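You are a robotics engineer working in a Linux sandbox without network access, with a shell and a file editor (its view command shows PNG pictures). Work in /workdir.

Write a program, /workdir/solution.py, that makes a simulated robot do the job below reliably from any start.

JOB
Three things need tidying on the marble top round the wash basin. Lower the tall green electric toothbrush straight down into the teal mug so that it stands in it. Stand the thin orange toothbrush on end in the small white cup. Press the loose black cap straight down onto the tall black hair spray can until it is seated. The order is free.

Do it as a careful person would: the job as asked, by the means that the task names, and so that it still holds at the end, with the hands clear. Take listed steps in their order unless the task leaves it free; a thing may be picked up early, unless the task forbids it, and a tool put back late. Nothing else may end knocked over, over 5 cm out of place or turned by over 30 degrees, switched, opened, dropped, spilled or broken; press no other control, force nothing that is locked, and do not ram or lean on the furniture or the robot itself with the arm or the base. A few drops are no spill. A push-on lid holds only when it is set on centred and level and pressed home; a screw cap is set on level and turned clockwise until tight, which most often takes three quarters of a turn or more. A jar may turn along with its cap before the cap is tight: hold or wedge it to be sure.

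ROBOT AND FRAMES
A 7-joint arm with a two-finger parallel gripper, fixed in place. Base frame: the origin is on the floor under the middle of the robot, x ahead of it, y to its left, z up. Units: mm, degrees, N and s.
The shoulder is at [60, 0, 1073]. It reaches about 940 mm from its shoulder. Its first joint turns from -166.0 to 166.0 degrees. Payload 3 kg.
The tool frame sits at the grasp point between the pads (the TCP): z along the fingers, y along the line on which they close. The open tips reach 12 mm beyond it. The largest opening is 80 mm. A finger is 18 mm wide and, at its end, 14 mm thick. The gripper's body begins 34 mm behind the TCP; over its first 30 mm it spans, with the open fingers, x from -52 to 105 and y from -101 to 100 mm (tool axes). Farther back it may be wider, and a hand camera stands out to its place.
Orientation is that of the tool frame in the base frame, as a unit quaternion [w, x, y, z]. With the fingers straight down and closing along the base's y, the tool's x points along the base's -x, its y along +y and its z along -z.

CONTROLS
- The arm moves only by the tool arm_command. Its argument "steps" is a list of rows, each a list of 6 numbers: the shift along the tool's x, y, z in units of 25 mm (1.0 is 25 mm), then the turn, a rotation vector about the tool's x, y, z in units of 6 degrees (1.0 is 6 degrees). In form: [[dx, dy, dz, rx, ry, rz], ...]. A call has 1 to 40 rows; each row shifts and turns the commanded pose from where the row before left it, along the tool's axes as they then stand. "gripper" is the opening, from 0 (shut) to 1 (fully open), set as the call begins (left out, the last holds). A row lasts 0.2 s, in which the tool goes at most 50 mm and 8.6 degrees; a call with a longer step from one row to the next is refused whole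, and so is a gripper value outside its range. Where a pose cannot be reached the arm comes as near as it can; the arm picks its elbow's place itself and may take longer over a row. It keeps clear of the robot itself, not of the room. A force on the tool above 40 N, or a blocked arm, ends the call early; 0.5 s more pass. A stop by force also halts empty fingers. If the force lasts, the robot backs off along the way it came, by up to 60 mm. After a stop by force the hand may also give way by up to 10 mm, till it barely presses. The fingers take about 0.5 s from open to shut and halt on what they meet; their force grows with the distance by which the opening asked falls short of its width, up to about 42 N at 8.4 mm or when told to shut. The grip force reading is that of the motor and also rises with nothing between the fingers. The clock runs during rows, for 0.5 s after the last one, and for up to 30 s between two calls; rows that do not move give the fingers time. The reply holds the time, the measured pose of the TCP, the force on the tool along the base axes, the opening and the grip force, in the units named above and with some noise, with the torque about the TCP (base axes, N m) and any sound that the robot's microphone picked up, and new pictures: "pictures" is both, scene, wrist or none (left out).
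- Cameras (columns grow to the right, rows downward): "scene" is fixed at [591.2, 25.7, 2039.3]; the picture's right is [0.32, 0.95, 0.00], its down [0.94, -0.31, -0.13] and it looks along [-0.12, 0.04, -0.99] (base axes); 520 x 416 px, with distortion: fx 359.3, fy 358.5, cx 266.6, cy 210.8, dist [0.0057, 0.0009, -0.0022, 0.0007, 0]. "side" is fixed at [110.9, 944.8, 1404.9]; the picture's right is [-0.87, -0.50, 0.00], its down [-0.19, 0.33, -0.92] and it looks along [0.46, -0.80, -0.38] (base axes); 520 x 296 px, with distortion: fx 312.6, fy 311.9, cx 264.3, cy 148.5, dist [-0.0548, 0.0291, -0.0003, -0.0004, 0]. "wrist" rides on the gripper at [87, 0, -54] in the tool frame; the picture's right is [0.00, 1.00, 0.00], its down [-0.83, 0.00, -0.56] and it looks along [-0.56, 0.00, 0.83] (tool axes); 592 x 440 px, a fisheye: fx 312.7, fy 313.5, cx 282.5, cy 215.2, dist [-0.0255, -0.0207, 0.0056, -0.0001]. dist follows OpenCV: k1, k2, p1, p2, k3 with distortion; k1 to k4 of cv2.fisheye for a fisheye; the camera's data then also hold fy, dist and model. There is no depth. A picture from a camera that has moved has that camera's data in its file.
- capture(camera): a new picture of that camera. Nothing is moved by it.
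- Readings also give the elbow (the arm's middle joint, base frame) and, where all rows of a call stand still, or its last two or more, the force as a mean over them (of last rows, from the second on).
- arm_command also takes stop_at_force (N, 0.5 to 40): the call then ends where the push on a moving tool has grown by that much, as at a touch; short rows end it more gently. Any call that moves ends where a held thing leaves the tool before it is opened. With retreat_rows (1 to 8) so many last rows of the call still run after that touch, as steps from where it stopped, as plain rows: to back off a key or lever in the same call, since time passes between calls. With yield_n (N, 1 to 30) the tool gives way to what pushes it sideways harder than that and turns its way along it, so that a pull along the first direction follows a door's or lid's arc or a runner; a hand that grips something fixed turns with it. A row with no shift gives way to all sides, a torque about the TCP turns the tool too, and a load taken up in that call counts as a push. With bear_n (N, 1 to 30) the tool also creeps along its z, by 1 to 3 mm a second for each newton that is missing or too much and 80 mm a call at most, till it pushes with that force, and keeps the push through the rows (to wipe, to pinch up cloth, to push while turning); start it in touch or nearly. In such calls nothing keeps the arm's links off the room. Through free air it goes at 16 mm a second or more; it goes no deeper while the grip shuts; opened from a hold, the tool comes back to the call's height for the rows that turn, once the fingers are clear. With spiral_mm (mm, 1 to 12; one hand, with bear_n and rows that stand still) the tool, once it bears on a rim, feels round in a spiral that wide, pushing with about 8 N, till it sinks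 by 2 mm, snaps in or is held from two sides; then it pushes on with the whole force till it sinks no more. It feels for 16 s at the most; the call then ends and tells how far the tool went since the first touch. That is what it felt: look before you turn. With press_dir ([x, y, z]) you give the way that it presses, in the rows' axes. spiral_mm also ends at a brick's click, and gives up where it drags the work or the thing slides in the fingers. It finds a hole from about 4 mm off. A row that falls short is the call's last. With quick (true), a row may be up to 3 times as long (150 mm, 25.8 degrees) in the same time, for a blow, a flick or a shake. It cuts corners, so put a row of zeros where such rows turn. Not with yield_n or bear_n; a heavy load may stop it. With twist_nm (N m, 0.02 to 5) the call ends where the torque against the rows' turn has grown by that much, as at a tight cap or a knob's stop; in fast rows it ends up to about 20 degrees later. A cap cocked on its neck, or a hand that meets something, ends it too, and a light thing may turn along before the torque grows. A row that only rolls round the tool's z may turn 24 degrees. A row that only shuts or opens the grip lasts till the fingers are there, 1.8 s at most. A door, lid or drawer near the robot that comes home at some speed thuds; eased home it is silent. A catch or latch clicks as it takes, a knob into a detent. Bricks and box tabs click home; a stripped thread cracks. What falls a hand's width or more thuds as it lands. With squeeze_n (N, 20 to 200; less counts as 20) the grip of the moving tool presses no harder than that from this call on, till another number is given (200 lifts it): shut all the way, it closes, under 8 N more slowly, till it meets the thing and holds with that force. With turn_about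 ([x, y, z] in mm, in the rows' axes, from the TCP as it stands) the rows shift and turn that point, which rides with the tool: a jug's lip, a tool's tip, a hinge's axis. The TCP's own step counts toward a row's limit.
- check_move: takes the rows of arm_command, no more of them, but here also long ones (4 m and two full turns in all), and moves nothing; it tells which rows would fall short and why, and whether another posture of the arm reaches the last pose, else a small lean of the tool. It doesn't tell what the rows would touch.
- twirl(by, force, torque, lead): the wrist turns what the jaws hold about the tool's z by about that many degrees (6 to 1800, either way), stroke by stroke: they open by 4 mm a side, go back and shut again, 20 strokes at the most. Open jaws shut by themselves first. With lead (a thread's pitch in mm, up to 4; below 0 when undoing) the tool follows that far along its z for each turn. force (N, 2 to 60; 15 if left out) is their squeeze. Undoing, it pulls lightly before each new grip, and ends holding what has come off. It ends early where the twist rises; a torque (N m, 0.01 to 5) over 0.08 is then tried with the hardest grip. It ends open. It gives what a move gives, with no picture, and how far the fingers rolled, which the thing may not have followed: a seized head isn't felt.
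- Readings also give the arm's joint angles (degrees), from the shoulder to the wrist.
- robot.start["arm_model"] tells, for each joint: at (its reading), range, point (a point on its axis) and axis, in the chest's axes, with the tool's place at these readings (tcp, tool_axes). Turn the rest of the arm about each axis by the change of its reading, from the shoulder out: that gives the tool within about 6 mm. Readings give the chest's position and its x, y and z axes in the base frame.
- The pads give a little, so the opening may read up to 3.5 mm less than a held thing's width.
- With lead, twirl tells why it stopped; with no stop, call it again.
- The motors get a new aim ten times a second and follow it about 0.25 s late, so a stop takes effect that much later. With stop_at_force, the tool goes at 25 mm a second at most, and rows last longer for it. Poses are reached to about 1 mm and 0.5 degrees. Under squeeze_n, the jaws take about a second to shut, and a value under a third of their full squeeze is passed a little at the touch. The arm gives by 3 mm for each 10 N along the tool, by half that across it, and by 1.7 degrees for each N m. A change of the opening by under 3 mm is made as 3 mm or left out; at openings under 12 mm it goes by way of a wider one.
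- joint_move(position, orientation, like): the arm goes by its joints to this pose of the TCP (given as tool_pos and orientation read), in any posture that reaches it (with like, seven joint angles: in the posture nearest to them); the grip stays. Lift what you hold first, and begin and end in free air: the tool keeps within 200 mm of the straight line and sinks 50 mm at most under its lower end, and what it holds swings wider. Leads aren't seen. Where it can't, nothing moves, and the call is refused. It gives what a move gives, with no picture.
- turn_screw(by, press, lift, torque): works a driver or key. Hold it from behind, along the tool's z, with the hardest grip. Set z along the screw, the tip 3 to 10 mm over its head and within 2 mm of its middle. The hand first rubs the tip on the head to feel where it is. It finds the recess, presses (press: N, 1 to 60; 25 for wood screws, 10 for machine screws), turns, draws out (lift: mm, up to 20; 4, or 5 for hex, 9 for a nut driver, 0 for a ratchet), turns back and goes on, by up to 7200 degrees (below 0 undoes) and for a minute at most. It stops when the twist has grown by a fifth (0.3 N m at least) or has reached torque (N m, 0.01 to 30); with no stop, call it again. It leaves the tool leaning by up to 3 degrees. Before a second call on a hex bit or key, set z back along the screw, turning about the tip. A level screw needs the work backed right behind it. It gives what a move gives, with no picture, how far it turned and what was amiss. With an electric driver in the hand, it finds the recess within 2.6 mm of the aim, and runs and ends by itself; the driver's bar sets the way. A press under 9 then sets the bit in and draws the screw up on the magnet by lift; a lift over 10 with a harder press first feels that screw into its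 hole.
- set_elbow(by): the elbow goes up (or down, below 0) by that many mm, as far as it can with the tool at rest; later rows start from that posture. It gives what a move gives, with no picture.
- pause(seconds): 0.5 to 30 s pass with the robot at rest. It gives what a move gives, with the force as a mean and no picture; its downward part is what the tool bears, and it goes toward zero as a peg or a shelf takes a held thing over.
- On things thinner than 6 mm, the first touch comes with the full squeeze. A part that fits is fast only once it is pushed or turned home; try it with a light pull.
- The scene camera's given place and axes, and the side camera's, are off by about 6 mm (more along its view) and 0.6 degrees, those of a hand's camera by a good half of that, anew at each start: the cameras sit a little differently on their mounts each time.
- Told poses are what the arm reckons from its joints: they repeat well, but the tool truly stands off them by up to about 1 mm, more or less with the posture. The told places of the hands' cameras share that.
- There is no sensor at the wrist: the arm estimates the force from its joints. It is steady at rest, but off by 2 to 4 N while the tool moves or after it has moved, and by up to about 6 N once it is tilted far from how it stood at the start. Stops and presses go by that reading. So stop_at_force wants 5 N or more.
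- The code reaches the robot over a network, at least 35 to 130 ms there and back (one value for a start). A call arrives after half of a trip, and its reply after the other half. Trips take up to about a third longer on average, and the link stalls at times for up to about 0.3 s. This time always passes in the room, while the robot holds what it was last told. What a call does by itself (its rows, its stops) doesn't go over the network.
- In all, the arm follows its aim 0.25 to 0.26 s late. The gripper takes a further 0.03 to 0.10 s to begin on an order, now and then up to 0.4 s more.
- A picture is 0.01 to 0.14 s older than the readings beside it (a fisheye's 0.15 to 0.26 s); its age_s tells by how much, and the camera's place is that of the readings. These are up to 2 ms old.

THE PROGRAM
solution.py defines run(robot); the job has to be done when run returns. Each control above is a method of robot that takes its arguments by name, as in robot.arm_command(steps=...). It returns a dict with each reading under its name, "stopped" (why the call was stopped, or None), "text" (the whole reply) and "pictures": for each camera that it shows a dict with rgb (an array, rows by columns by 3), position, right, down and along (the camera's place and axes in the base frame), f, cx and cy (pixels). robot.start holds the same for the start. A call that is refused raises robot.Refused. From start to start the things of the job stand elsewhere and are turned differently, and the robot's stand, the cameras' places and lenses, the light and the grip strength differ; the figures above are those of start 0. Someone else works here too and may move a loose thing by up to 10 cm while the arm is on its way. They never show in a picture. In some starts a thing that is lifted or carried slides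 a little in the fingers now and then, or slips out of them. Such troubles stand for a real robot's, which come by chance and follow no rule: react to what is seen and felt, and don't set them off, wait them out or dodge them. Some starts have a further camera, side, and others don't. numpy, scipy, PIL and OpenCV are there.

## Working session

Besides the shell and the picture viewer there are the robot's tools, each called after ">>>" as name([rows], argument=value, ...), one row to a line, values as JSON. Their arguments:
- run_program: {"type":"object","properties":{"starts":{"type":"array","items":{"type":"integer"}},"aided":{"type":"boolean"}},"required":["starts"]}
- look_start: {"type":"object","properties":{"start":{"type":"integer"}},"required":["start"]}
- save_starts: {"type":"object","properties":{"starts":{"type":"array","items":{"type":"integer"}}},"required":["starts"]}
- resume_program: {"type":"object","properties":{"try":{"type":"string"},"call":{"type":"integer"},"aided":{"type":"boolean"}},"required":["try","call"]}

Start 0 reads:
time_s: 0.0
tool_pos: [195.5, 443.9, 1224.1]
orientation: [0.0, 0.0, 1.0, 0.0]
ft_force: [0.0, 0.0, 0.0]
moment: [0.0, 0.0, 0.0]
grip_width: 80.0
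gripper_force: 0.0
joint angles: [72.1, -17.3, 0.8, 114.8, 0.2, 82.5, 72.8]
elbow: [53.9, -14.1, 1398.9]
chest position: [-0.0, 0.0, 1073.0]
chest axes: [[1.0, -0.0004, 0.0], [0.0004, 1.0, 0.0], [0.0, 0.0, 1.0]]
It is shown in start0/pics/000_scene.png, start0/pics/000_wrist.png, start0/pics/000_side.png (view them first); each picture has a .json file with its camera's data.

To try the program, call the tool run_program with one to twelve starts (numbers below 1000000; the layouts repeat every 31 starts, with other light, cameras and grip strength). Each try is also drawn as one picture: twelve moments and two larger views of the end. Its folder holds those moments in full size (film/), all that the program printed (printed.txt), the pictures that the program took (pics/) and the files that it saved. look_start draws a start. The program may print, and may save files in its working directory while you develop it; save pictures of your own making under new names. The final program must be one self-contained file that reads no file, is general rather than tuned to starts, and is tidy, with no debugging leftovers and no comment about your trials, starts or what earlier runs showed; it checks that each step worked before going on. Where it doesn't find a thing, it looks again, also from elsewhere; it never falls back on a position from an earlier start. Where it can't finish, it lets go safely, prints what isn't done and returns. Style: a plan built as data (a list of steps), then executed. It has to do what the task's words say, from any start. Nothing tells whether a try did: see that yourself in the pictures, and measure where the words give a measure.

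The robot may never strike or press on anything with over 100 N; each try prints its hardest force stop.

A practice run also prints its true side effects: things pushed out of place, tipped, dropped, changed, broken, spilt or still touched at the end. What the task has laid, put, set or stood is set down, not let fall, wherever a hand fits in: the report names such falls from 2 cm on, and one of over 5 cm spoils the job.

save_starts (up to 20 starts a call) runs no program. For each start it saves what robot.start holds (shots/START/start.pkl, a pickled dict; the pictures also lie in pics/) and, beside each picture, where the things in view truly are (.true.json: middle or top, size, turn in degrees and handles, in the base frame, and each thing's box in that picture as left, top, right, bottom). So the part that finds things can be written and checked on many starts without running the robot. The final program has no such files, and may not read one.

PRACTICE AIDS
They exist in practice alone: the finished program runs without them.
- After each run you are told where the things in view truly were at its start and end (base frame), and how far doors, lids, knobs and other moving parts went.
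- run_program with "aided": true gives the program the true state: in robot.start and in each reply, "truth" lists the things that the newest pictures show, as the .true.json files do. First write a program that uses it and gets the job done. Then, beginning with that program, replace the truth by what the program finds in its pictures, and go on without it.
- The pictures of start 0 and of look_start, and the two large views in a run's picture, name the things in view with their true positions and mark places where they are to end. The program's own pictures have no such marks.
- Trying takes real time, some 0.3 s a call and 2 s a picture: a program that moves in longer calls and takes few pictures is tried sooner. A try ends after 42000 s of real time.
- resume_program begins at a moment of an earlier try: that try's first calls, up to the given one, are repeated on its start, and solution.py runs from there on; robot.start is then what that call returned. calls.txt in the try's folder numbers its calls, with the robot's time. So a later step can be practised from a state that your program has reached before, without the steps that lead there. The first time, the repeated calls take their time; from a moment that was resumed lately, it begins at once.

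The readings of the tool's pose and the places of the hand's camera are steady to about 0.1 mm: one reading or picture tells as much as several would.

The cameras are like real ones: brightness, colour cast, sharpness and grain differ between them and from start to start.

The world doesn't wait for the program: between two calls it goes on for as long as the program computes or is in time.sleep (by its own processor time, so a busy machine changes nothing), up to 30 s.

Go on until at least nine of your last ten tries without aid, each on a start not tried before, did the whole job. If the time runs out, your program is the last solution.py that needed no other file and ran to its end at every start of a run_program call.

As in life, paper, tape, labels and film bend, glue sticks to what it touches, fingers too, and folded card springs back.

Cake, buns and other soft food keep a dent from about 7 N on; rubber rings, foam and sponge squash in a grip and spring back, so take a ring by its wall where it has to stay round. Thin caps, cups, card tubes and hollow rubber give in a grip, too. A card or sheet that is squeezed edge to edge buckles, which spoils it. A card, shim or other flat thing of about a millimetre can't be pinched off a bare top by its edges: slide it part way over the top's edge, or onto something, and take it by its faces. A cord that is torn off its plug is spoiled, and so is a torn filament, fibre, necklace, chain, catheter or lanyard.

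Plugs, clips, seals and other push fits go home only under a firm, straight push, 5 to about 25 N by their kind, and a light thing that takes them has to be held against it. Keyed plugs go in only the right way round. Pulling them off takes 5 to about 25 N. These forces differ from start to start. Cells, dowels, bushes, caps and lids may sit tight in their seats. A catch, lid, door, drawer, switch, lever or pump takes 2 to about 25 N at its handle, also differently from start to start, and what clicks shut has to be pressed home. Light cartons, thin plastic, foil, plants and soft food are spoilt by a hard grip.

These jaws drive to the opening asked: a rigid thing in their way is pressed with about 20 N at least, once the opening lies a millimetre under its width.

```bash
cd /workdir; ls -laR . | head -50; for f in start0/pics/*.json; do echo $f; cat $f; echo; done; nproc; free -g; python3 -V; pip list 2>/dev/null
```

```text
.:
total 16
drwxr-xr-x  4 agent agent 4096 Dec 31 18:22 .
drwxr-xr-x 22 root  root  4096 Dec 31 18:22 ..
drwxr-xr-x  2 agent agent 4096 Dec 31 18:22 pics
drwxr-xr-x  3 agent agent 4096 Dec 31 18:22 start0

./pics:
total 8
drwxr-xr-x 2 agent agent 4096 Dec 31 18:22 .
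drwxr-xr-x 4 agent agent 4096 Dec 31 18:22 ..

./start0:
total 12
drwxr-xr-x 3 agent agent 4096 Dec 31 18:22 .
drwxr-xr-x 4 agent agent 4096 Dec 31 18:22 ..
drwxr-xr-x 2 agent agent 4096 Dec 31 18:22 pics

./start0/pics:
total 924
drwxr-xr-x 2 agent agent   4096 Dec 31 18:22 .
drwxr-xr-x 3 agent agent   4096 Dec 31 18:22 ..
-rw-r--r-- 1 agent agent    270 Jan  1  1970 000_scene.json
-rw-r--r-- 1 agent agent 322947 Jan  1  1970 000_scene.png
-rw-r--r-- 1 agent agent    277 Jan  1  1970 000_side.json
-rw-r--r-- 1 agent agent 241321 Jan  1  1970 000_side.png
-rw-r--r-- 1 agent agent    270 Jan  1  1970 000_wrist.json
-rw-r--r-- 1 agent agent 358030 Jan  1  1970 000_wrist.png
start0/pics/000_scene.json
{"position": [591.2, 25.7, 2039.3], "right": [0.317, 0.9484, 0.0], "down": [0.9409, -0.3145, -0.1259], "along": [-0.1194, 0.0399, -0.992], "f": 359.3, "cx": 266.6, "cy": 210.8, "fy": 358.5, "dist": [0.0057, 0.0009, -0.0022, 0.0007, 0], "model": "radial", "age_s": 0.046}
start0/pics/000_side.json
{"position": [110.9, 944.8, 1404.9], "right": [-0.8682, -0.4961, 0.0], "down": [-0.1903, 0.3329, -0.9236], "along": [0.4582, -0.8019, -0.3835], "f": 312.6, "cx": 264.3, "cy": 148.5, "fy": 311.9, "dist": [-0.0548, 0.0291, -0.0003, -0.0004, 0], "model": "radial", "age_s": 0.034}
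start0/pics/000_wrist.json
{"position": [108.5, 444.6, 1278.9], "right": [0.0009, 1.0, -0.0031], "down": [0.8268, 0.001, 0.5626], "along": [0.5626, -0.003, -0.8268], "f": 312.7, "cx": 282.5, "cy": 215.2, "fy": 313.5, "dist": [-0.0255, -0.0207, 0.0056, -0.0001], "model": "fisheye", "age_s": 0.179}
2
               total        used        free      shared  buff/cache   available
Mem:               3           0           3           0           0           3
Swap:              0           0           0
Python 3.13.15
```

View /workdir/start0/pics/000_scene.png

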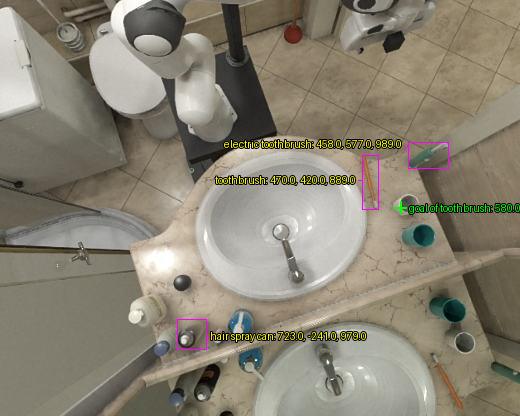

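View /workdir/start0/pics/000_wrist.png

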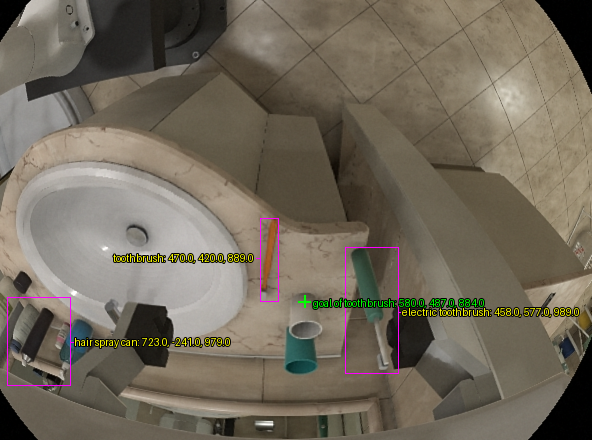

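View /workdir/start0/pics/000_side.png

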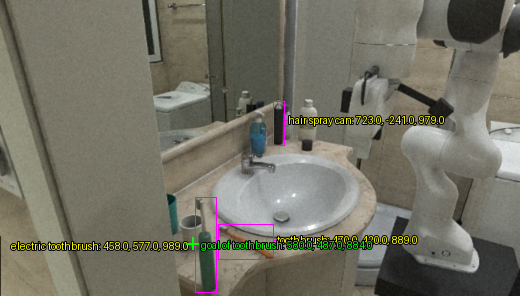

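>>> save_starts(starts=[0,1,2,3,4,5,6,7,8,9,10,11,12,13,14,15,16,17,18,19])

```text
shots/0: start.pkl, pics/000_scene.true.json, pics/000_wrist.true.json, pics/000_side.true.json
shots/1: start.pkl, pics/000_scene.true.json, pics/000_wrist.true.json, pics/000_side.true.json
shots/2: start.pkl, pics/000_scene.true.json, pics/000_wrist.true.json, pics/000_side.true.json
shots/3: start.pkl, pics/000_scene.true.json, pics/000_wrist.true.json, pics/000_side.true.json
shots/4: start.pkl, pics/000_scene.true.json, pics/000_wrist.true.json, pics/000_side.true.json
shots/5: start.pkl, pics/000_scene.true.json, pics/000_wrist.true.json, pics/000_side.true.json
shots/6: start.pkl, pics/000_scene.true.json, pics/000_wrist.true.json, pics/000_side.true.json
shots/7: start.pkl, pics/000_scene.true.json, pics/000_wrist.true.json, pics/000_side.true.json
shots/8: start.pkl, pics/000_scene.true.json, pics/000_wrist.true.json, pics/000_side.true.json
shots/9: start.pkl, pics/000_scene.true.json, pics/000_wrist.true.json, pics/000_side.true.json
shots/10: start.pkl, pics/000_scene.true.json, pics/000_wrist.true.json, pics/000_side.true.json
shots/11: start.pkl, pics/000_scene.true.json, pics/000_wrist.true.json, pics/000_side.true.json
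shots/12: start.pkl, pics/000_scene.true.json, pics/000_wrist.true.json, pics/000_side.true.json
shots/13: start.pkl, pics/000_scene.true.json, pics/000_wrist.true.json, pics/000_side.true.json
shots/14: start.pkl, pics/000_scene.true.json, pics/000_wrist.true.json, pics/000_side.true.json
shots/15: start.pkl, pics/000_scene.true.json, pics/000_wrist.true.json, pics/000_side.true.json
shots/16: start.pkl, pics/000_scene.true.json, pics/000_wrist.true.json, pics/000_side.true.json
shots/17: start.pkl, pics/000_scene.true.json, pics/000_wrist.true.json, pics/000_side.true.json
shots/18: start.pkl, pics/000_scene.true.json, pics/000_wrist.true.json, pics/000_side.true.json
shots/19: start.pkl, pics/000_scene.true.json, pics/000_wrist.true.json, pics/000_side.true.json
```

```bash
cd /workdir; ls shots shots/0 shots/0/pics; cat shots/0/pics/*.true.json; python3 -c "
import numpy, scipy, cv2, PIL
print(numpy.__version__, scipy.__version__, cv2.__version__, PIL.__version__)
import pickle
d=pickle.load(open('shots/0/start.pkl','rb'))
for k,v in d.items():
    if k!='pictures': print(k,v)
for k,v in d['pictures'].items(): print(k,{a:(b if a!='rgb' else b.shape) for a,b in v.items()})
"
```

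```text
shots:
0
1
10
11
12
13
14
15
16
17
18
19
2
3
4
5
6
7
8
9

shots/0:
pics
start.pkl

shots/0/pics:
000_scene.json
000_scene.png
000_scene.true.json
000_side.json
000_side.png
000_side.true.json
000_wrist.json
000_wrist.png
000_wrist.true.json
{"time_s": 0.0, "things": [{"name": "electric toothbrush", "centre": [458.0, 577.0, 989.0], "size": [31.0, 31.0, 218.0], "yaw": 78.0, "tilt": 0, "foot_top_z": [880.0, 1098.0], "box": [408, 142, 448, 168]}, {"name": "toothbrush", "centre": [470.0, 420.0, 889.0], "size": [180.0, 13.0, 18.0], "yaw": -8.0, "tilt": 0, "foot_top_z": [880.0, 898.0], "box": [362, 155, 378, 209]}, {"name": "rinsing cup", "top": [580.0, 487.0, 884.0], "size": [33.0, 33.0], "yaw": 180.0}, {"name": "hair spray can", "centre": [723.0, -241.0, 979.0], "size": [48.0, 47.0, 198.0], "yaw": 90.0, "tilt": 0, "foot_top_z": [880.0, 1078.0], "box": [177, 319, 206, 349]}]}{"time_s": 0.0, "things": [{"name": "electric toothbrush", "centre": [458.0, 577.0, 989.0], "size": [31.0, 31.0, 218.0], "yaw": 78.0, "tilt": 0, "foot_top_z": [880.0, 1098.0], "box": [195, 197, 216, 292]}, {"name": "toothbrush", "centre": [470.0, 420.0, 889.0], "size": [180.0, 13.0, 18.0], "yaw": -8.0, "tilt": 0, "foot_top_z": [880.0, 898.0], "box": [218, 224, 273, 259]}, {"name": "rinsing cup", "top": [580.0, 487.0, 884.0], "size": [33.0, 33.0], "yaw": 180.0}, {"name": "hair spray can", "centre": [723.0, -241.0, 979.0], "size": [48.0, 47.0, 198.0], "yaw": 90.0, "tilt": 0, "foot_top_z": [880.0, 1078.0], "box": [273, 101, 284, 145]}]}{"time_s": 0.0, "things": [{"name": "electric toothbrush", "centre": [458.0, 577.0, 989.0], "size": [31.0, 31.0, 218.0], "yaw": 78.0, "tilt": 0, "foot_top_z": [880.0, 1098.0], "box": [345, 247, 398, 373]}, {"name": "toothbrush", "centre": [470.0, 420.0, 889.0], "size":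 [180.0, 13.0, 18.0], "yaw": -8.0, "tilt": 0, "foot_top_z": [880.0, 898.0], "box": [260, 218, 278, 301]}, {"name": "rinsing cup", "top": [580.0, 487.0, 884.0], "size": [33.0, 33.0], "yaw": 180.0}, {"name": "hair spray can", "centre": [723.0, -241.0, 979.0], "size": [48.0, 47.0, 198.0], "yaw": 90.0, "tilt": 0, "foot_top_z": [880.0, 1078.0], "box": [7, 297, 70, 385]}]}2.3.5 1.16.1 4.12.0 12.3.0
stopped None
text time_s: 0.0
tool_pos: [195.5, 443.9, 1224.1]
orientation: [0.0, 0.0, 1.0, 0.0]
ft_force: [0.0, 0.0, 0.0]
moment: [0.0, 0.0, 0.0]
grip_width: 80.0
gripper_force: 0.0
joint angles: [72.1, -17.3, 0.8, 114.8, 0.2, 82.5, 72.8]
elbow: [53.9, -14.1, 1398.9]
chest position: [-0.0, 0.0, 1073.0]
chest axes: [[1.0, -0.0004, 0.0], [0.0004, 1.0, 0.0], [0.0, 0.0, 1.0]]
time_s 0.0
tool_pos [195.5, 443.9, 1224.1]
orientation [0.0, 0.0, 1.0, 0.0]
ft_force [0.0, 0.0, 0.0]
moment [0.0, 0.0, 0.0]
grip_width 80.0
gripper_force 0.0
joint angles [72.1, -17.3, 0.8, 114.8, 0.2, 82.5, 72.8]
elbow [53.9, -14.1, 1398.9]
chest position [-0.0, 0.0, 1073.0]
chest axes [[1.0, -0.0004, 0.0], [0.0004, 1.0, 0.0], [0.0, 0.0, 1.0]]
arm_model {'at': [72.13, -17.31, 0.76, 114.79, 0.23, 82.54, 72.84], 'range': [[-164.0, 164.0], [-99.0, 99.0], [-164.0, 164.0], [6.0, 174.0], [-164.0, 164.0], [-33.0, 179.0], [-209.0, 119.0]], 'point': [[60.0, 0.0, 0.0], [60.0, 0.0, 0.0], [31.1, -89.5, 301.7], [54.3, -14.2, 326.2], [169.6, 359.9, 358.1], [169.6, 359.9, 358.1], [195.5, 444.0, 251.0]], 'axis': [[0.0, 0.0, 1.0], [-0.9517, 0.3069, 0.0], [-0.0913, -0.2832, 0.9547], [-0.9556, 0.2948, -0.004], [0.2928, 0.9473, -0.1302], [-0.9554, 0.2953, 0.0], [-0.0001, -0.0003, -1.0]], 'slides': [False, False, False, False, False, False, False], 'tcp': [195.5, 443.9, 151.0], 'tool_axes': [[-1.0, 0.0003, 0.0001], [0.0003, 1.0, -0.0003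], [-0.0001, -0.0003, -1.0]]}
scene {'position': array([ 591.2,   25.7, 2039.3]), 'right': array([0.317 , 0.9484, 0.    ]), 'down': array([ 0.9409, -0.3145, -0.1259]), 'along': array([-0.1194,  0.0399, -0.992 ]), 'f': 359.3, 'cx': 266.6, 'cy': 210.8, 'fy': 358.5, 'dist': array([ 0.0057,  0.0009, -0.0022,  0.0007,  0.    ]), 'model': 'radial', 'age_s': 0.046, 'rgb': (416, 520, 3)}
wrist {'position': array([ 108.5,  444.6, 1278.9]), 'right': array([ 9.0e-04,  1.0e+00, -3.1e-03]), 'down': array([0.8268, 0.001 , 0.5626]), 'along': array([ 0.5626, -0.003 , -0.8268]), 'f': 312.7, 'cx': 282.5, 'cy': 215.2, 'fy': 313.5, 'dist': array([-0.0255, -0.0207,  0.0056, -0.0001]), 'model': 'fisheye', 'age_s': 0.179, 'rgb': (440, 592, 3)}
side {'position': array([ 110.9,  944.8, 1404.9]), 'right': array([-0.8682, -0.4961,  0.    ]), 'down': array([-0.1903,  0.3329, -0.9236]), 'along': array([ 0.4582, -0.8019, -0.3835]), 'f': 312.6, 'cx': 264.3, 'cy': 148.5, 'fy': 311.9, 'dist': array([-0.0548,  0.0291, -0.0003, -0.0004,  0.    ]), 'model': 'radial', 'age_s': 0.034, 'rgb': (296, 520, 3)}
```

>>> save_starts(starts=[20,21,22,23,24,25,26,27,28,29,30,31,32,33,34,35,36,37,38,39])

```text
shots/20: start.pkl, pics/000_scene.true.json, pics/000_wrist.true.json, pics/000_side.true.json
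shots/21: start.pkl, pics/000_scene.true.json, pics/000_wrist.true.json, pics/000_side.true.json
shots/22: start.pkl, pics/000_scene.true.json, pics/000_wrist.true.json, pics/000_side.true.json
shots/23: start.pkl, pics/000_scene.true.json, pics/000_wrist.true.json, pics/000_side.true.json
shots/24: start.pkl, pics/000_scene.true.json, pics/000_wrist.true.json, pics/000_side.true.json
shots/25: start.pkl, pics/000_scene.true.json, pics/000_wrist.true.json, pics/000_side.true.json
shots/26: start.pkl, pics/000_scene.true.json, pics/000_wrist.true.json, pics/000_side.true.json
shots/27: start.pkl, pics/000_scene.true.json, pics/000_wrist.true.json, pics/000_side.true.json
shots/28: start.pkl, pics/000_scene.true.json, pics/000_wrist.true.json, pics/000_side.true.json
shots/29: start.pkl, pics/000_scene.true.json, pics/000_wrist.true.json, pics/000_side.true.json
shots/30: start.pkl, pics/000_scene.true.json, pics/000_wrist.true.json, pics/000_side.true.json
shots/31: start.pkl, pics/000_scene.true.json, pics/000_wrist.true.json, pics/000_side.true.json
shots/32: start.pkl, pics/000_scene.true.json, pics/000_wrist.true.json, pics/000_side.true.json
shots/33: start.pkl, pics/000_scene.true.json, pics/000_wrist.true.json, pics/000_side.true.json
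shots/34: start.pkl, pics/000_scene.true.json, pics/000_wrist.true.json, pics/000_side.true.json
shots/35: start.pkl, pics/000_scene.true.json, pics/000_wrist.true.json, pics/000_side.true.json
shots/36: start.pkl, pics/000_scene.true.json, pics/000_wrist.true.json, pics/000_side.true.json
shots/37: start.pkl, pics/000_scene.true.json, pics/000_wrist.true.json, pics/000_side.true.json
shots/38: start.pkl, pics/000_scene.true.json, pics/000_wrist.true.json, pics/000_side.true.json
shots/39: start.pkl, pics/000_scene.true.json, pics/000_wrist.true.json, pics/000_side.true.json
```

```bash
cd /workdir; python3 -c "
import pickle,json,glob,numpy as np
for s in range(40):
    d=pickle.load(open(f'shots/{s}/start.pkl','rb'))
    th={}
    for f in glob.glob(f'shots/{s}/pics/*.true.json'):
        for t in json.load(open(f))['things']: th[t['name']]=t
    print(s,d['tool_pos'],d['orientation'],d['chest position'],list(d['pictures']),d['pictures']['scene']['position'],d['pictures']['scene']['rgb'].shape,d['pictures']['wrist']['rgb'].shape,d['pictures']['wrist']['f'])
    for n,t in th.items(): print('    ',n,t.get('centre',t.get('top')),t['size'],t['yaw'])
"
```

```text
0 [195.5, 443.9, 1224.1] [0.0, 0.0, 1.0, 0.0] [-0.0, 0.0, 1073.0] ['scene', 'wrist', 'side'] [ 591.2   25.7 2039.3] (416, 520, 3) (440, 592, 3) 312.7
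     electric toothbrush [458.0, 577.0, 989.0] [31.0, 31.0, 218.0] 78.0
     toothbrush [470.0, 420.0, 889.0] [180.0, 13.0, 18.0] -8.0
     rinsing cup [580.0, 487.0, 884.0] [33.0, 33.0] 180.0
     hair spray can [723.0, -241.0, 979.0] [48.0, 47.0, 198.0] 90.0
1 [441.3, -54.4, 1283.3] [0.0, 0.0, 1.0, 0.0] [0.1, -0.0, 1073.0] ['scene', 'wrist', 'side'] [ 335.4  -18.  2062.3] (416, 520, 3) (440, 592, 3) 312.7
     electric toothbrush [470.0, 524.0, 989.0] [31.0, 31.0, 218.0] -48.0
     tooth mug [680.0, 531.0, 884.0] [37.0, 37.0] 180.0
     toothbrush [548.0, 429.0, 889.0] [180.0, 13.0, 18.0] -11.0
     rinsing cup [580.0, 536.0, 884.0] [33.0, 33.0] 180.0
     hair spray can [671.0, -154.0, 979.0] [48.0, 47.0, 198.0] -73.0Traceback (most recent call last):
  File "<string>", line 9, in <module>
    for n,t in th.items(): print('    ',n,t.get('centre',t.get('top')),t['size'],t['yaw'])
                                                                       ~^^^^^^^^
KeyError: 'size'
```

```bash
cd /workdir; python3 -c "
import pickle,json,glob,numpy as np
for s in range(40):
    d=pickle.load(open(f'shots/{s}/start.pkl','rb'))
    th={}
    for f in glob.glob(f'shots/{s}/pics/*.true.json'):
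        for t in json.load(open(f))['things']: th[t['name']]=t
    print(s,d['tool_pos'],d['orientation'],d['chest position'],len(d['pictures']),d['pictures']['scene']['position'],d['pictures']['scene']['rgb'].shape,d['pictures']['wrist']['f'])
    print('    ',' | '.join(f\"{n[:9]} {[int(v) for v in t.get('centre',t.get('top',[]))]} {t.get('yaw')}\" for n,t in th.items()))
    if s in (1,2,3): print(th)
"
```

```text
0 [195.5, 443.9, 1224.1] [0.0, 0.0, 1.0, 0.0] [-0.0, 0.0, 1073.0] 3 [ 591.2   25.7 2039.3] (416, 520, 3) 312.7
     electric  [458, 577, 989] 78.0 | toothbrus [470, 420, 889] -8.0 | rinsing c [580, 487, 884] 180.0 | hair spra [723, -241, 979] 90.0
1 [441.3, -54.4, 1283.3] [0.0, 0.0, 1.0, 0.0] [0.1, -0.0, 1073.0] 3 [ 335.4  -18.  2062.3] (416, 520, 3) 312.7
     electric  [470, 524, 989] -48.0 | tooth mug [680, 531, 884] 180.0 | toothbrus [548, 429, 889] -11.0 | rinsing c [580, 536, 884] 180.0 | hair spra [671, -154, 979] -73.0 | shower ge [624, -294, 1068] None | soap disp [739, -51, 1057] None | basin tap [666, 95, 957] None | hair spra [580, -194, 900] 180.0 | shampoo f [728, -266, 1038] None | shower ge [624, -294, 970] -168.0
{'electric toothbrush': {'name': 'electric toothbrush', 'centre': [470.0, 524.0, 989.0], 'size': [31.0, 31.0, 218.0], 'yaw': -48.0, 'tilt': 0, 'foot_top_z': [880.0, 1098.0], 'box': [116, 83, 150, 124]}, 'tooth mug': {'name': 'tooth mug', 'top': [680.0, 531.0, 884.0], 'size': [37.0, 37.0], 'yaw': 180.0}, 'toothbrush': {'name': 'toothbrush', 'centre': [548.0, 429.0, 889.0], 'size': [180.0, 13.0, 18.0], 'yaw': -11.0, 'tilt': 0, 'foot_top_z': [880.0, 898.0], 'box': [162, 95, 216, 140]}, 'rinsing cup': {'name': 'rinsing cup', 'top': [580.0, 536.0, 884.0], 'size': [33.0, 33.0], 'yaw': 180.0}, 'hair spray can': {'name': 'hair spray can',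 'centre': [671.0, -154.0, 979.0], 'size': [48.0, 47.0, 198.0], 'yaw': -73.0, 'tilt': 0, 'foot_top_z': [880.0, 1078.0], 'box': [379, 197, 418, 226]}, 'shower gel flip cap': {'name': 'shower gel flip cap', 'centre': [624.0, -294.0, 1068.0], 'handles': [[620.0, -276.0, 1070.0]], 'moves': 'turns', 'axis': [0.98, 0.21, 0.0], 'pivot': [628.0, -312.0, 1062.0], 'now': -0.0, 'shut_open': [0.0, 130.0], 'box': [440, 254, 458, 270]}, 'soap dispenser pump': {'name': 'soap dispenser pump', 'centre': [739.0, -51.0, 1057.0], 'handles': [[748.0, -56.0, 1063.0]], 'moves': 'slides', 'axis': [0.0, 0.0, -1.0], 'now': -0.0, 'shut_open': [0.0, 14.0], 'box': [374, 148, 400, 164]}, 'basin tap lever': {'name': 'basin tap lever', 'centre': [666.0, 95.0, 957.0], 'handles': [[628.0, 95.0, 964.0]], 'moves': 'turns', 'axis': [0.0, 1.0, 0.0], 'pivot': [685.0, 95.0, 949.0], 'now': -0.0, 'shut_open': [0.0, 28.0], 'box': [300, 142, 326, 170]}, 'hair spray can cap': {'name': 'hair spray can cap', 'centre': [580.0, -194.0, 900.0], 'size': [48.0, 48.0, 40.0], 'yaw': 180.0, 'tilt': 0, 'foot_top_z': [880.0, 920.0], 'box': [381, 244, 393, 259]}, 'shampoo flip cap': {'name': 'shampoo flip cap', 'centre': [728.0, -266.0, 1038.0], 'handles': [[721.0, -248.0, 1040.0]], 'moves': 'turns', 'axis': [0.94, 0.34, 0.0], 'pivot': [734.0, -283.0, 1032.0], 'now': -0.0, 'shut_open': [0.0, 130.0], 'box': [452, 211, 470, 227]}, 'shower gel bottle': {'name': 'shower gel bottle', 'centre': [624.0, -294.0, 970.0], 'size': [86.0, 53.0, 181.0], 'yaw': -168.0, 'tilt': 0, 'foot_top_z': [880.0, 1061.0], 'box': [410, 245, 455, 282]}}
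2 [426.1, 335.3, 1268.4] [0.0, 0.0, 1.0, 0.0] [0.1, -0.0, 1073.0] 3 [ 665.3 -165.7 1991.6] (416, 520, 3) 312.7
     electric  [673, 620, 989] -146.0 | tooth mug [680, 523, 884] 180.0 | toothbrus [496, 464, 889] 0.0 | rinsing c [580, 528, 915] 180.0 | hair spra [717, -205, 979] 4.0 | basin tap [666, 145, 957] None
{'electric toothbrush': {'name': 'electric toothbrush', 'centre': [673.0, 620.0, 989.0], 'size': [31.0, 31.0, 218.0], 'yaw': -146.0, 'tilt': 0, 'foot_top_z': [880.0, 1098.0], 'box': [380, 81, 410, 127]}, 'tooth mug': {'name': 'tooth mug', 'top': [680.0, 523.0, 884.0], 'size': [37.0, 37.0], 'yaw': 180.0}, 'toothbrush': {'name': 'toothbrush', 'centre': [496.0, 464.0, 889.0], 'size': [180.0, 13.0, 18.0], 'yaw': 0.0, 'tilt': 0, 'foot_top_z': [880.0, 898.0], 'box': [293, 125, 342, 151]}, 'rinsing cup': {'name': 'rinsing cup', 'centre': [580.0, 528.0, 915.0], 'size': [60.0, 60.0, 70.0], 'yaw': 180.0, 'tilt': 0, 'foot_top_z': [880.0, 950.0], 'box': [340, 115, 362, 142]}, 'hair spray can': {'name': 'hair spray can', 'centre': [717.0, -205.0, 979.0], 'size': [48.0, 47.0, 198.0], 'yaw': 4.0, 'tilt': 0, 'foot_top_z': [880.0, 1078.0], 'box': [267, 353, 288, 377]}, 'basin tap lever': {'name': 'basin tap lever', 'centre': [666.0, 145.0, 957.0], 'handles': [[628.0, 145.0, 964.0]], 'moves': 'turns', 'axis': [0.0, 1.0, 0.0], 'pivot': [685.0, 145.0, 949.0], 'now': -0.0, 'shut_open': [0.0, 28.0], 'box': [304, 226, 332, 249]}}
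3 [286.2, 410.7, 1291.8] [0.0, -0.001, 1.0, -0.001] [0.0, 0.1, 1073.0] 3 [ 301.8   83.  2038.4] (416, 520, 3) 312.7
     electric  [473, 615, 989] -146.0 | tooth mug [680, 584, 884] 180.0 | toothbrus [655, 497, 889] -164.0 | rinsing c [580, 589, 884] -180.0 | hair spra [683, -113, 979] 109.0 | electric  [464, 629, 980] None
{'electric toothbrush': {'name': 'electric toothbrush', 'centre': [473.0, 615.0, 989.0], 'size': [31.0, 31.0, 218.0], 'yaw': -146.0, 'tilt': 0, 'foot_top_z': [880.0, 1098.0], 'box': [83, 144, 126, 178]}, 'tooth mug': {'name': 'tooth mug', 'top': [680.0, 584.0, 884.0], 'size': [37.0, 37.0], 'yaw': 180.0}, 'toothbrush': {'name': 'toothbrush', 'centre': [655.0, 497.0, 889.0], 'size': [180.0, 13.0, 18.0], 'yaw': -164.0, 'tilt': 0, 'foot_top_z': [880.0, 898.0], 'box': [177, 102, 191, 161]}, 'rinsing cup': {'name': 'rinsing cup', 'top': [580.0, 589.0, 884.0], 'size': [33.0, 33.0], 'yaw': -180.0}, 'hair spray can': {'name': 'hair spray can', 'centre': [683.0, -113.0, 979.0], 'size': [48.0, 47.0, 198.0], 'yaw': 109.0, 'tilt': 0, 'foot_top_z': [880.0, 1078.0], 'box': [377, 177, 414, 210]}, 'electric toothbrush button': {'name': 'electric toothbrush button', 'centre': [464.0, 629.0, 980.0], 'handles': [[463.0, 630.0, 980.0]], 'moves': 'slides', 'axis': [0.56, -0.83, 0.0], 'now': -0.0, 'shut_open': [0.0, 2.0]}}
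4 [260.6, 466.1, 1284.9] [0.001, 0.001, 1.0, 0.001] [0.0, 0.0, 1072.9] 3 [ 367.6  -42.4 2049.2] (416, 520, 3) 312.7
     electric  [437, 510, 989] -52.0 | tooth mug [680, 539, 884] 180.0 | toothbrus [704, 414, 889] -135.0 | rinsing c [580, 544, 884] 180.0 | hair spra [691, -151, 979] 61.0 | electric  [424, 500, 980] None
5 [249.4, 401.8, 1288.1] [0.0, -0.001, 1.0, -0.001] [0.0, -0.0, 1073.1] 3 [ 301.9 -200.4 2010.8] (416, 520, 3) 312.7
     electric  [469, 413, 989] -26.0 | tooth mug [680, 483, 884] 180.0 | toothbrus [631, 408, 889] 3.0 | rinsing c [580, 488, 884] 180.0 | hair spra [660, -239, 979] 102.0
6 [407.9, 262.4, 1226.4] [0.0, 0.0, 1.0, 0.0] [0.1, -0.1, 1073.0] 3 [ 626.8   -2.6 2045.7] (416, 520, 3) 312.7
     electric  [488, 551, 989] 106.0 | tooth mug [680, 591, 884] 180.0 | toothbrus [534, 462, 889] 9.0 | rinsing c [580, 596, 884] -180.0 | hair spra [750, -139, 979] -135.0 | basin tap [666, 145, 957] None
7 [194.9, -418.0, 1300.6] [0.0, 0.0, 1.0, 0.0] [0.1, -0.0, 1072.8] 3 [ 483.4 -228.5 2044.7] (416, 520, 3) 312.7
     electric  [783, -127, 989] -177.0 | toothbrus [849, -198, 889] 15.0 | rinsing c [829, 9, 884] 135.0 | hair spra [414, -553, 979] -177.0 | shower ge [274, -609, 1068] None | shower ge [274, -609, 970] 147.0 | shampoo f [367, -663, 1038] None | shower wa [88, -705, 1017] None | hair spra [313, -507, 900] 135.0 | soap disp [527, -519, 1057] None
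8 [173.6, 335.7, 1315.7] [0.0, 0.0, 1.0, 0.0] [0.2, 0.1, 1072.9] 3 [ 227.  -100.  2034.5] (416, 520, 3) 312.7
     electric  [560, 569, 989] -38.0 | tooth mug [730, 522, 884] 180.0 | toothbrus [630, 428, 889] 180.0 | rinsing c [630, 527, 884] 180.0 | hair spra [671, -123, 979] 65.0
9 [393.4, 20.8, 1275.7] [0.0, 0.001, 1.0, 0.0] [0.1, -0.1, 1073.0] 3 [ 511.9  -82.6 2037.7] (416, 520, 3) 312.7
     electric  [451, 476, 989] -63.0 | tooth mug [680, 592, 884] 180.0 | toothbrus [706, 443, 889] 124.0 | rinsing c [580, 597, 884] 180.0 | hair spra [700, -123, 979] -82.0 | shower ge [624, -233, 1068] None | soap disp [739, 10, 1057] None | basin tap [666, 145, 957] None | hair spra [580, -133, 900] 180.0
10 [157.4, 459.0, 1286.1] [0.0, 0.0, 1.0, 0.0] [-0.2, 0.0, 1073.1] 3 [ 432.   -84.3 2057.4] (416, 520, 3) 312.7
     electric  [470, 542, 989] 72.0 | toothbrus [685, 483, 889] -40.0 | rinsing c [580, 600, 884] -180.0 | hair spra [677, -88, 979] -165.0
11 [195.0, 444.2, 1227.9] [0.0, 0.0, 1.0, 0.0] [-0.0, 0.2, 1073.0] 3 [ 641.5   46.3 2059.5] (416, 520, 3) 312.7
     electric  [448, 639, 989] 105.0 | tooth mug [680, 636, 884] 180.0 | toothbrus [658, 497, 889] 163.0 | rinsing c [580, 641, 884] -180.0 | hair spra [750, -94, 979] -135.0
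12 [555.1, 21.9, 1250.4] [0.0, 0.0, 1.0, 0.0] [-0.1, 0.1, 1073.2] 3 [ 420.4 -118.5 2003.8] (416, 520, 3) 312.7
     electric  [600, 525, 989] 177.0 | tooth mug [680, 581, 884] 180.0 | toothbrus [640, 444, 889] -4.0 | rinsing c [580, 586, 884] 180.0 | hair spra [655, -129, 979] 145.0 | soap disp [739, -1, 1057] None | shower ge [624, -244, 1068] None | basin tap [666, 145, 957] None | soap disp [748, -6, 956] -120.0 | shampoo f [728, -216, 1038] None | mini rose [765, -82, 957] -110.0 | hair spra [580, -144, 900] 180.0 | shower ge [624, -244, 970] -168.0 | mini rose [765, -82, 920] -110.0 | shampoo b [728, -216, 955] -160.0
13 [483.3, 17.8, 1209.6] [0.0, 0.0, 1.0, 0.0] [-0.2, -0.1, 1073.1] 3 [  46.2 -109.  2312.1] (416, 520, 3) 312.7
     electric  [468, 460, 989] -74.0 | tooth mug [662, 505, 884] 180.0 | toothbrus [674, 395, 889] 152.0 | rinsing c [562, 510, 884] 180.0 | hair spra [646, -177, 979] 17.0 | soap disp [721, -77, 1057] None | basin tap [666, 95, 957] None | soap disp [730, -82, 956] -120.0 | shower ge [606, -320, 1068] None | hair spra [562, -220, 900] 180.0 | mini rose [747, -158, 957] -110.0 | shampoo f [710, -292, 1038] None | mini rose [747, -158, 920] -110.0 | shower ge [606, -320, 970] -168.0
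14 [387.8, 28.5, 1214.1] [0.0, 0.0, 1.0, 0.001] [0.2, -0.0, 1073.0] 3 [ 263.1  -39.1 2046.8] (416, 520, 3) 312.7
     electric  [444, 550, 989] -92.0 | tooth mug [680, 582, 884] 180.0 | toothbrus [640, 478, 889] -166.0 | rinsing c [580, 587, 884] 180.0 | hair spra [646, -160, 979] 83.0 | soap disp [739, 0, 1057] None | shower ge [624, -243, 1068] None | basin tap [666, 145, 957] None | hair spra [580, -143, 900] 180.0 | shower ge [624, -243, 970] -168.0 | soap disp [748, -5, 956] -120.0
15 [458.2, 0.5, 1277.7] [-0.001, 0.001, 1.0, -0.001] [0.0, -0.0, 1073.0] 3 [ 618.7 -258.3 1982.3] (416, 520, 3) 312.7
     electric  [461, 343, 989] -39.0 | tooth mug [680, 495, 884] 180.0 | toothbrus [679, 370, 889] 12.0 | rinsing c [580, 500, 884] 180.0 | hair spra [750, -235, 979] -135.0 | soap disp [739, -87, 1057] None | basin tap [666, 45, 957] None | shower ge [624, -330, 1068] None | electric  [451, 330, 980] None | soap disp [748, -92, 956] -120.0
16 [416.9, -284.9, 1284.6] [0.0, 0.001, 1.0, 0.0] [0.1, -0.1, 1072.9] 3 [ 446.8 -318.3 2048.3] (416, 520, 3) 312.7
     electric  [817, 136, 989] 116.0 | tooth mug [898, -42, 884] 135.0 | toothbrus [812, -76, 889] 115.0 | rinsing c [831, 32, 884] 135.0 | hair spra [431, -608, 979] -180.0 | soap disp [528, -496, 1057] None | basin tap [609, -333, 957] None | shower ge [275, -586, 1068] None | soap disp [531, -506, 956] -165.0 | shampoo f [368, -640, 1038] None | mini rose [489, -571, 957] -155.0 | hair spra [315, -484, 900] 135.0
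17 [402.0, 82.9, 1227.8] [0.0, 0.001, 1.0, 0.0] [-0.2, 0.2, 1073.0] 3 [ 369.3   13.7 2062.1] (416, 520, 3) 312.7
     electric  [441, 622, 989] -84.0 | tooth mug [680, 592, 884] 180.0 | toothbrus [531, 533, 889] 177.0 | rinsing c [580, 597, 884] 180.0 | hair spra [683, -129, 979] -88.0 | soap disp [739, 10, 1057] None | basin tap [667, 195, 957] None | shower ge [624, -233, 1068] None | hair spra [580, -133, 900] 180.0
18 [294.0, 398.2, 1223.4] [0.0, 0.001, 1.0, 0.001] [-0.0, 0.1, 1073.0] 3 [ 372.2  -51.9 2125.7] (416, 520, 3) 312.7
     electric  [453, 577, 989] -61.0 | tooth mug [680, 583, 884] 180.0 | toothbrus [462, 473, 889] 13.0 | rinsing c [580, 588, 884] 180.0 | hair spra [723, -299, 979] 92.0 | electric  [439, 569, 980] None
19 [516.8, -140.1, 1269.7] [0.0, 0.001, 1.0, 0.0] [0.1, 0.0, 1073.0] 3 [ 553.9 -319.5 2310.7] (416, 520, 3) 312.7
     electric  [521, 505, 989] 111.0 | tooth mug [680, 580, 884] 180.0 | toothbrus [710, 452, 889] 8.0 | rinsing c [580, 585, 884] -180.0 | hair spra [750, -150, 979] -135.0 | shower ge [624, -245, 1068] None | shampoo f [728, -217, 1038] None | soap disp [739, -3, 1057] None | shower ge [624, -245, 970] -168.0 | hair spra [580, -145, 900] 180.0 | shampoo b [728, -217, 955] -160.0 | shower wa [560, -436, 1017] None | mini rose [765, -83, 957] -110.0 | soap disp [748, -8, 956] -120.0 | mini rose [765, -83, 920] -110.0 | basin tap [666, 145, 957] None
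20 [400.1, 18.8, 1242.4] [0.0, -0.001, 1.0, 0.0] [-0.1, 0.0, 1073.0] 3 [ 571.2 -202.4 2005.7] (416, 520, 3) 312.7
     electric  [509, 450, 989] -93.0 | tooth mug [730, 533, 884] 180.0 | toothbrus [633, 470, 889] -173.0 | rinsing c [630, 538, 884] -180.0 | hair spra [800, -197, 979] -135.0 | basin tap [716, 95, 957] None | soap disp [789, -49, 1057] None | shower ge [674, -292, 1068] None
21 [292.9, 441.0, 1233.9] [-0.001, 0.001, 1.0, 0.0] [-0.2, 0.1, 1072.9] 3 [ 355.8  -74.2 2050.8] (416, 520, 3) 312.7
     electric  [459, 508, 989] -55.0 | toothbrus [526, 461, 889] -3.0 | rinsing c [580, 538, 915] 180.0 | hair spra [701, -139, 979] -174.0 | electric  [446, 498, 980] None
22 [361.8, 99.9, 1263.8] [0.001, 0.001, 1.0, 0.001] [0.1, -0.1, 1072.8] 3 [ 624.   260.5 2067.1] (416, 520, 3) 312.7
     electric  [486, 528, 989] 87.0 | tooth mug [680, 635, 884] 180.0 | toothbrus [681, 506, 889] -47.0 | rinsing c [580, 640, 884] -180.0 | hair spra [667, -82, 979] -90.0 | soap disp [739, 52, 1057] None | shower ge [624, -190, 1068] None | basin tap [666, 195, 957] None
23 [223.8, 413.5, 1294.1] [0.0, 0.0, 1.0, 0.0] [-0.1, -0.1, 1073.1] 3 [ 314.2  173.6 2080. ] (416, 520, 3) 312.7
     electric  [557, 510, 989] 124.0 | toothbrus [595, 605, 889] -174.0 | rinsing c [630, 538, 884] 180.0 | hair spra [727, -145, 979] -94.0
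24 [488.1, 76.0, 1232.9] [0.0, 0.001, 1.0, 0.0] [-0.1, 0.0, 1073.0] 3 [ 470.7  -50.  2063. ] (416, 520, 3) 312.7
     electric  [501, 554, 989] 49.0 | tooth mug [680, 537, 884] 180.0 | toothbrus [464, 459, 889] -173.0 | rinsing c [580, 542, 884] 180.0 | hair spra [663, -143, 979] -117.0 | soap disp [739, -45, 1057] None | basin tap [666, 145, 957] None | soap disp [748, -50, 956] -120.0 | shower ge [624, -288, 1068] None | hair spra [580, -188, 900] 180.0 | mini rose [765, -126, 957] -110.0
25 [305.8, 446.7, 1294.0] [0.0, 0.0, 1.0, 0.0] [-0.1, 0.1, 1073.0] 3 [ 446.8  -53.7 2033.1] (416, 520, 3) 312.7
     electric  [523, 529, 989] 102.0 | tooth mug [730, 477, 884] 180.0 | toothbrus [630, 382, 889] -180.0 | rinsing c [630, 482, 884] 180.0 | hair spra [742, -242, 979] -60.0
26 [424.8, 34.6, 1264.1] [0.0, 0.001, 1.0, 0.0] [-0.0, -0.0, 1072.9] 3 [ 105.4   59.7 2007.7] (416, 520, 3) 312.7
     electric  [470, 459, 989] 57.0 | tooth mug [680, 489, 884] 180.0 | toothbrus [580, 394, 889] 180.0 | rinsing c [580, 494, 884] 180.0 | hair spra [660, -158, 979] -76.0 | basin tap [666, 95, 957] None | soap disp [739, -93, 1057] None
27 [413.3, 103.8, 1262.3] [-0.001, 0.002, 1.0, -0.001] [0.2, 0.0, 1073.1] 3 [ 501.5 -302.5 2062.3] (416, 520, 3) 312.7
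     electric  [672, -57, 989] 87.0 | tooth mug [846, -115, 884] 135.0 | toothbrus [763, -214, 889] 114.0 | rinsing c [779, -41, 884] 135.0 | hair spra [380, -681, 979] 180.0
28 [419.9, 109.1, 1308.1] [0.0, 0.0, 1.0, 0.0] [-0.0, 0.1, 1073.2] 3 [ 647.6  -91.4 2001. ] (416, 520, 3) 312.7
     electric  [688, 648, 989] -110.0 | tooth mug [730, 576, 884] 180.0 | toothbrus [598, 497, 889] -9.0 | rinsing c [630, 581, 884] 180.0 | hair spra [676, -53, 979] -82.0
29 [247.1, 394.8, 1300.0] [0.0, 0.002, 1.0, -0.001] [-0.1, 0.1, 1072.9] 3 [ 725.7   36.4 2023.7] (416, 520, 3) 312.7
     electric  [602, 611, 989] 106.0 | toothbrus [630, 428, 889] 180.0 | rinsing c [630, 527, 884] 180.0 | hair spra [702, -128, 979] -78.0
30 [233.5, 315.3, 1246.2] [0.0, 0.0, 1.0, 0.0] [0.2, -0.0, 1073.0] 3 [ 497.5   21.  2039. ] (416, 520, 3) 312.7
     electric  [490, 628, 989] -172.0 | tooth mug [680, 527, 884] 180.0 | toothbrus [580, 432, 889] 180.0 | rinsing c [580, 532, 884] 180.0 | hair spra [661, -147, 979] 96.0
31 [410.7, 144.0, 1217.6] [0.0, 0.0, 1.0, 0.0] [-0.1, 0.1, 1072.8] 3 [ 162.8   93.2 1992.7] (416, 520, 3) 312.7
     electric  [458, 577, 989] 78.0 | tooth mug [680, 482, 884] 180.0 | toothbrus [470, 420, 889] -8.0 | rinsing c [580, 487, 884] 180.0 | hair spra [723, -241, 979] 90.0 | basin tap [666, 95, 957] None | soap disp [739, -100, 1057] None
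32 [297.5, 317.4, 1272.6] [0.0, 0.001, 1.0, 0.001] [-0.0, -0.2, 1073.1] 3 [ 565.2 -106.3 2050.9] (416, 520, 3) 312.7
     electric  [470, 524, 989] -48.0 | tooth mug [680, 531, 884] 180.0 | toothbrus [548, 429, 889] -11.0 | rinsing c [580, 536, 884] -180.0 | hair spra [671, -154, 979] -73.0 | electric  [458, 513, 980] None
33 [409.6, 259.9, 1273.1] [0.0, -0.001, 1.0, 0.0] [0.0, 0.2, 1073.0] 3 [ 461.    99.7 2059.8] (416, 520, 3) 312.7
     electric  [673, 620, 989] -146.0 | tooth mug [680, 523, 884] 180.0 | toothbrus [496, 464, 889] 0.0 | rinsing c [580, 528, 884] 180.0 | hair spra [717, -205, 979] 4.0 | basin tap [666, 145, 957] None
34 [504.4, 164.3, 1239.0] [0.0, 0.001, 1.0, 0.002] [0.2, -0.1, 1073.0] 3 [ 450.7   32.3 2051.4] (416, 520, 3) 312.7
     electric  [473, 615, 989] -146.0 | tooth mug [680, 584, 884] 180.0 | toothbrus [655, 497, 889] -164.0 | rinsing c [580, 589, 884] -180.0 | hair spra [683, -113, 979] 109.0 | basin tap [666, 145, 957] None | soap disp [739, 2, 1057] None | soap disp [748, -3, 956] -120.0
35 [461.7, 205.8, 1309.2] [0.0, 0.0, 1.0, 0.0] [0.0, -0.2, 1072.9] 3 [ 645.2 -206.8 1999. ] (416, 520, 3) 312.7
     electric  [437, 510, 989] -52.0 | tooth mug [680, 539, 884] 180.0 | toothbrus [704, 414, 889] -135.0 | rinsing c [580, 544, 884] -180.0 | hair spra [691, -151, 979] 62.0 | basin tap [666, 95, 957] None | electric  [424, 500, 980] None
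36 [264.7, 331.7, 1309.5] [0.001, 0.0, 1.0, 0.001] [-0.1, -0.1, 1072.9] 3 [ 542.4 -275.1 1999. ] (416, 520, 3) 312.7
     electric  [469, 413, 989] -26.0 | tooth mug [680, 483, 884] 180.0 | toothbrus [631, 408, 889] 3.0 | rinsing c [580, 488, 884] 180.0 | hair spra [660, -239, 979] 102.0
37 [463.9, 226.4, 1307.9] [0.0, 0.0, 1.0, 0.0] [0.1, 0.0, 1073.0] 3 [ 449.7  334.1 2051.4] (416, 520, 3) 312.7
     electric  [488, 551, 989] 106.0 | tooth mug [680, 591, 884] 180.0 | toothbrus [534, 462, 889] 9.0 | rinsing c [580, 596, 884] -180.0 | hair spra [750, -139, 979] -135.0 | basin tap [666, 145, 957] None | soap disp [739, 9, 1057] None
38 [424.5, 41.4, 1308.3] [0.0, 0.0, 1.0, 0.0] [0.1, -0.1, 1073.0] 3 [ 223.2 -298.6 2016.4] (416, 520, 3) 312.7
     electric  [783, -127, 989] -177.0 | tooth mug [897, -65, 884] 135.0 | toothbrus [849, -198, 889] 15.0 | rinsing c [829, 9, 884] 135.0 | hair spra [414, -553, 979] -177.0
39 [445.3, -38.7, 1306.4] [0.0, 0.001, 1.0, 0.0] [0.1, 0.0, 1073.1] 3 [ 437.2  -11.  2036.7] (416, 520, 3) 312.7
     electric  [560, 569, 989] -38.0 | tooth mug [730, 522, 884] 180.0 | toothbrus [630, 428, 889] 180.0 | rinsing c [630, 527, 884] 180.0 | hair spra [671, -123, 979] 65.0 | shower ge [674, -303, 1068] None | soap disp [789, -60, 1057] None
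```

```bash
cd /workdir; mkdir -p tmp; python3 -c "
import pickle,numpy as np,cv2
for cam,n,(c,r) in (('scene',12,(4,3)),('wrist',9,(3,3))):
  for p in range(3):
    ims=[]
    for s in range(p*n,p*n+n):
        d=pickle.load(open(f'shots/{s}/start.pkl','rb'))
        im=d['pictures'][cam]['rgb'][:,:,::-1].copy()
        cv2.putText(im,str(s),(5,25),0,0.8,(0,255,255),2)
        ims.append(im)
    cv2.imwrite(f'tmp/m_{cam}{p}.jpg',np.vstack([np.hstack(ims[i*c:i*c+c]) for i in range(r)]),[1,90])
"
```

```text
(no output)
```

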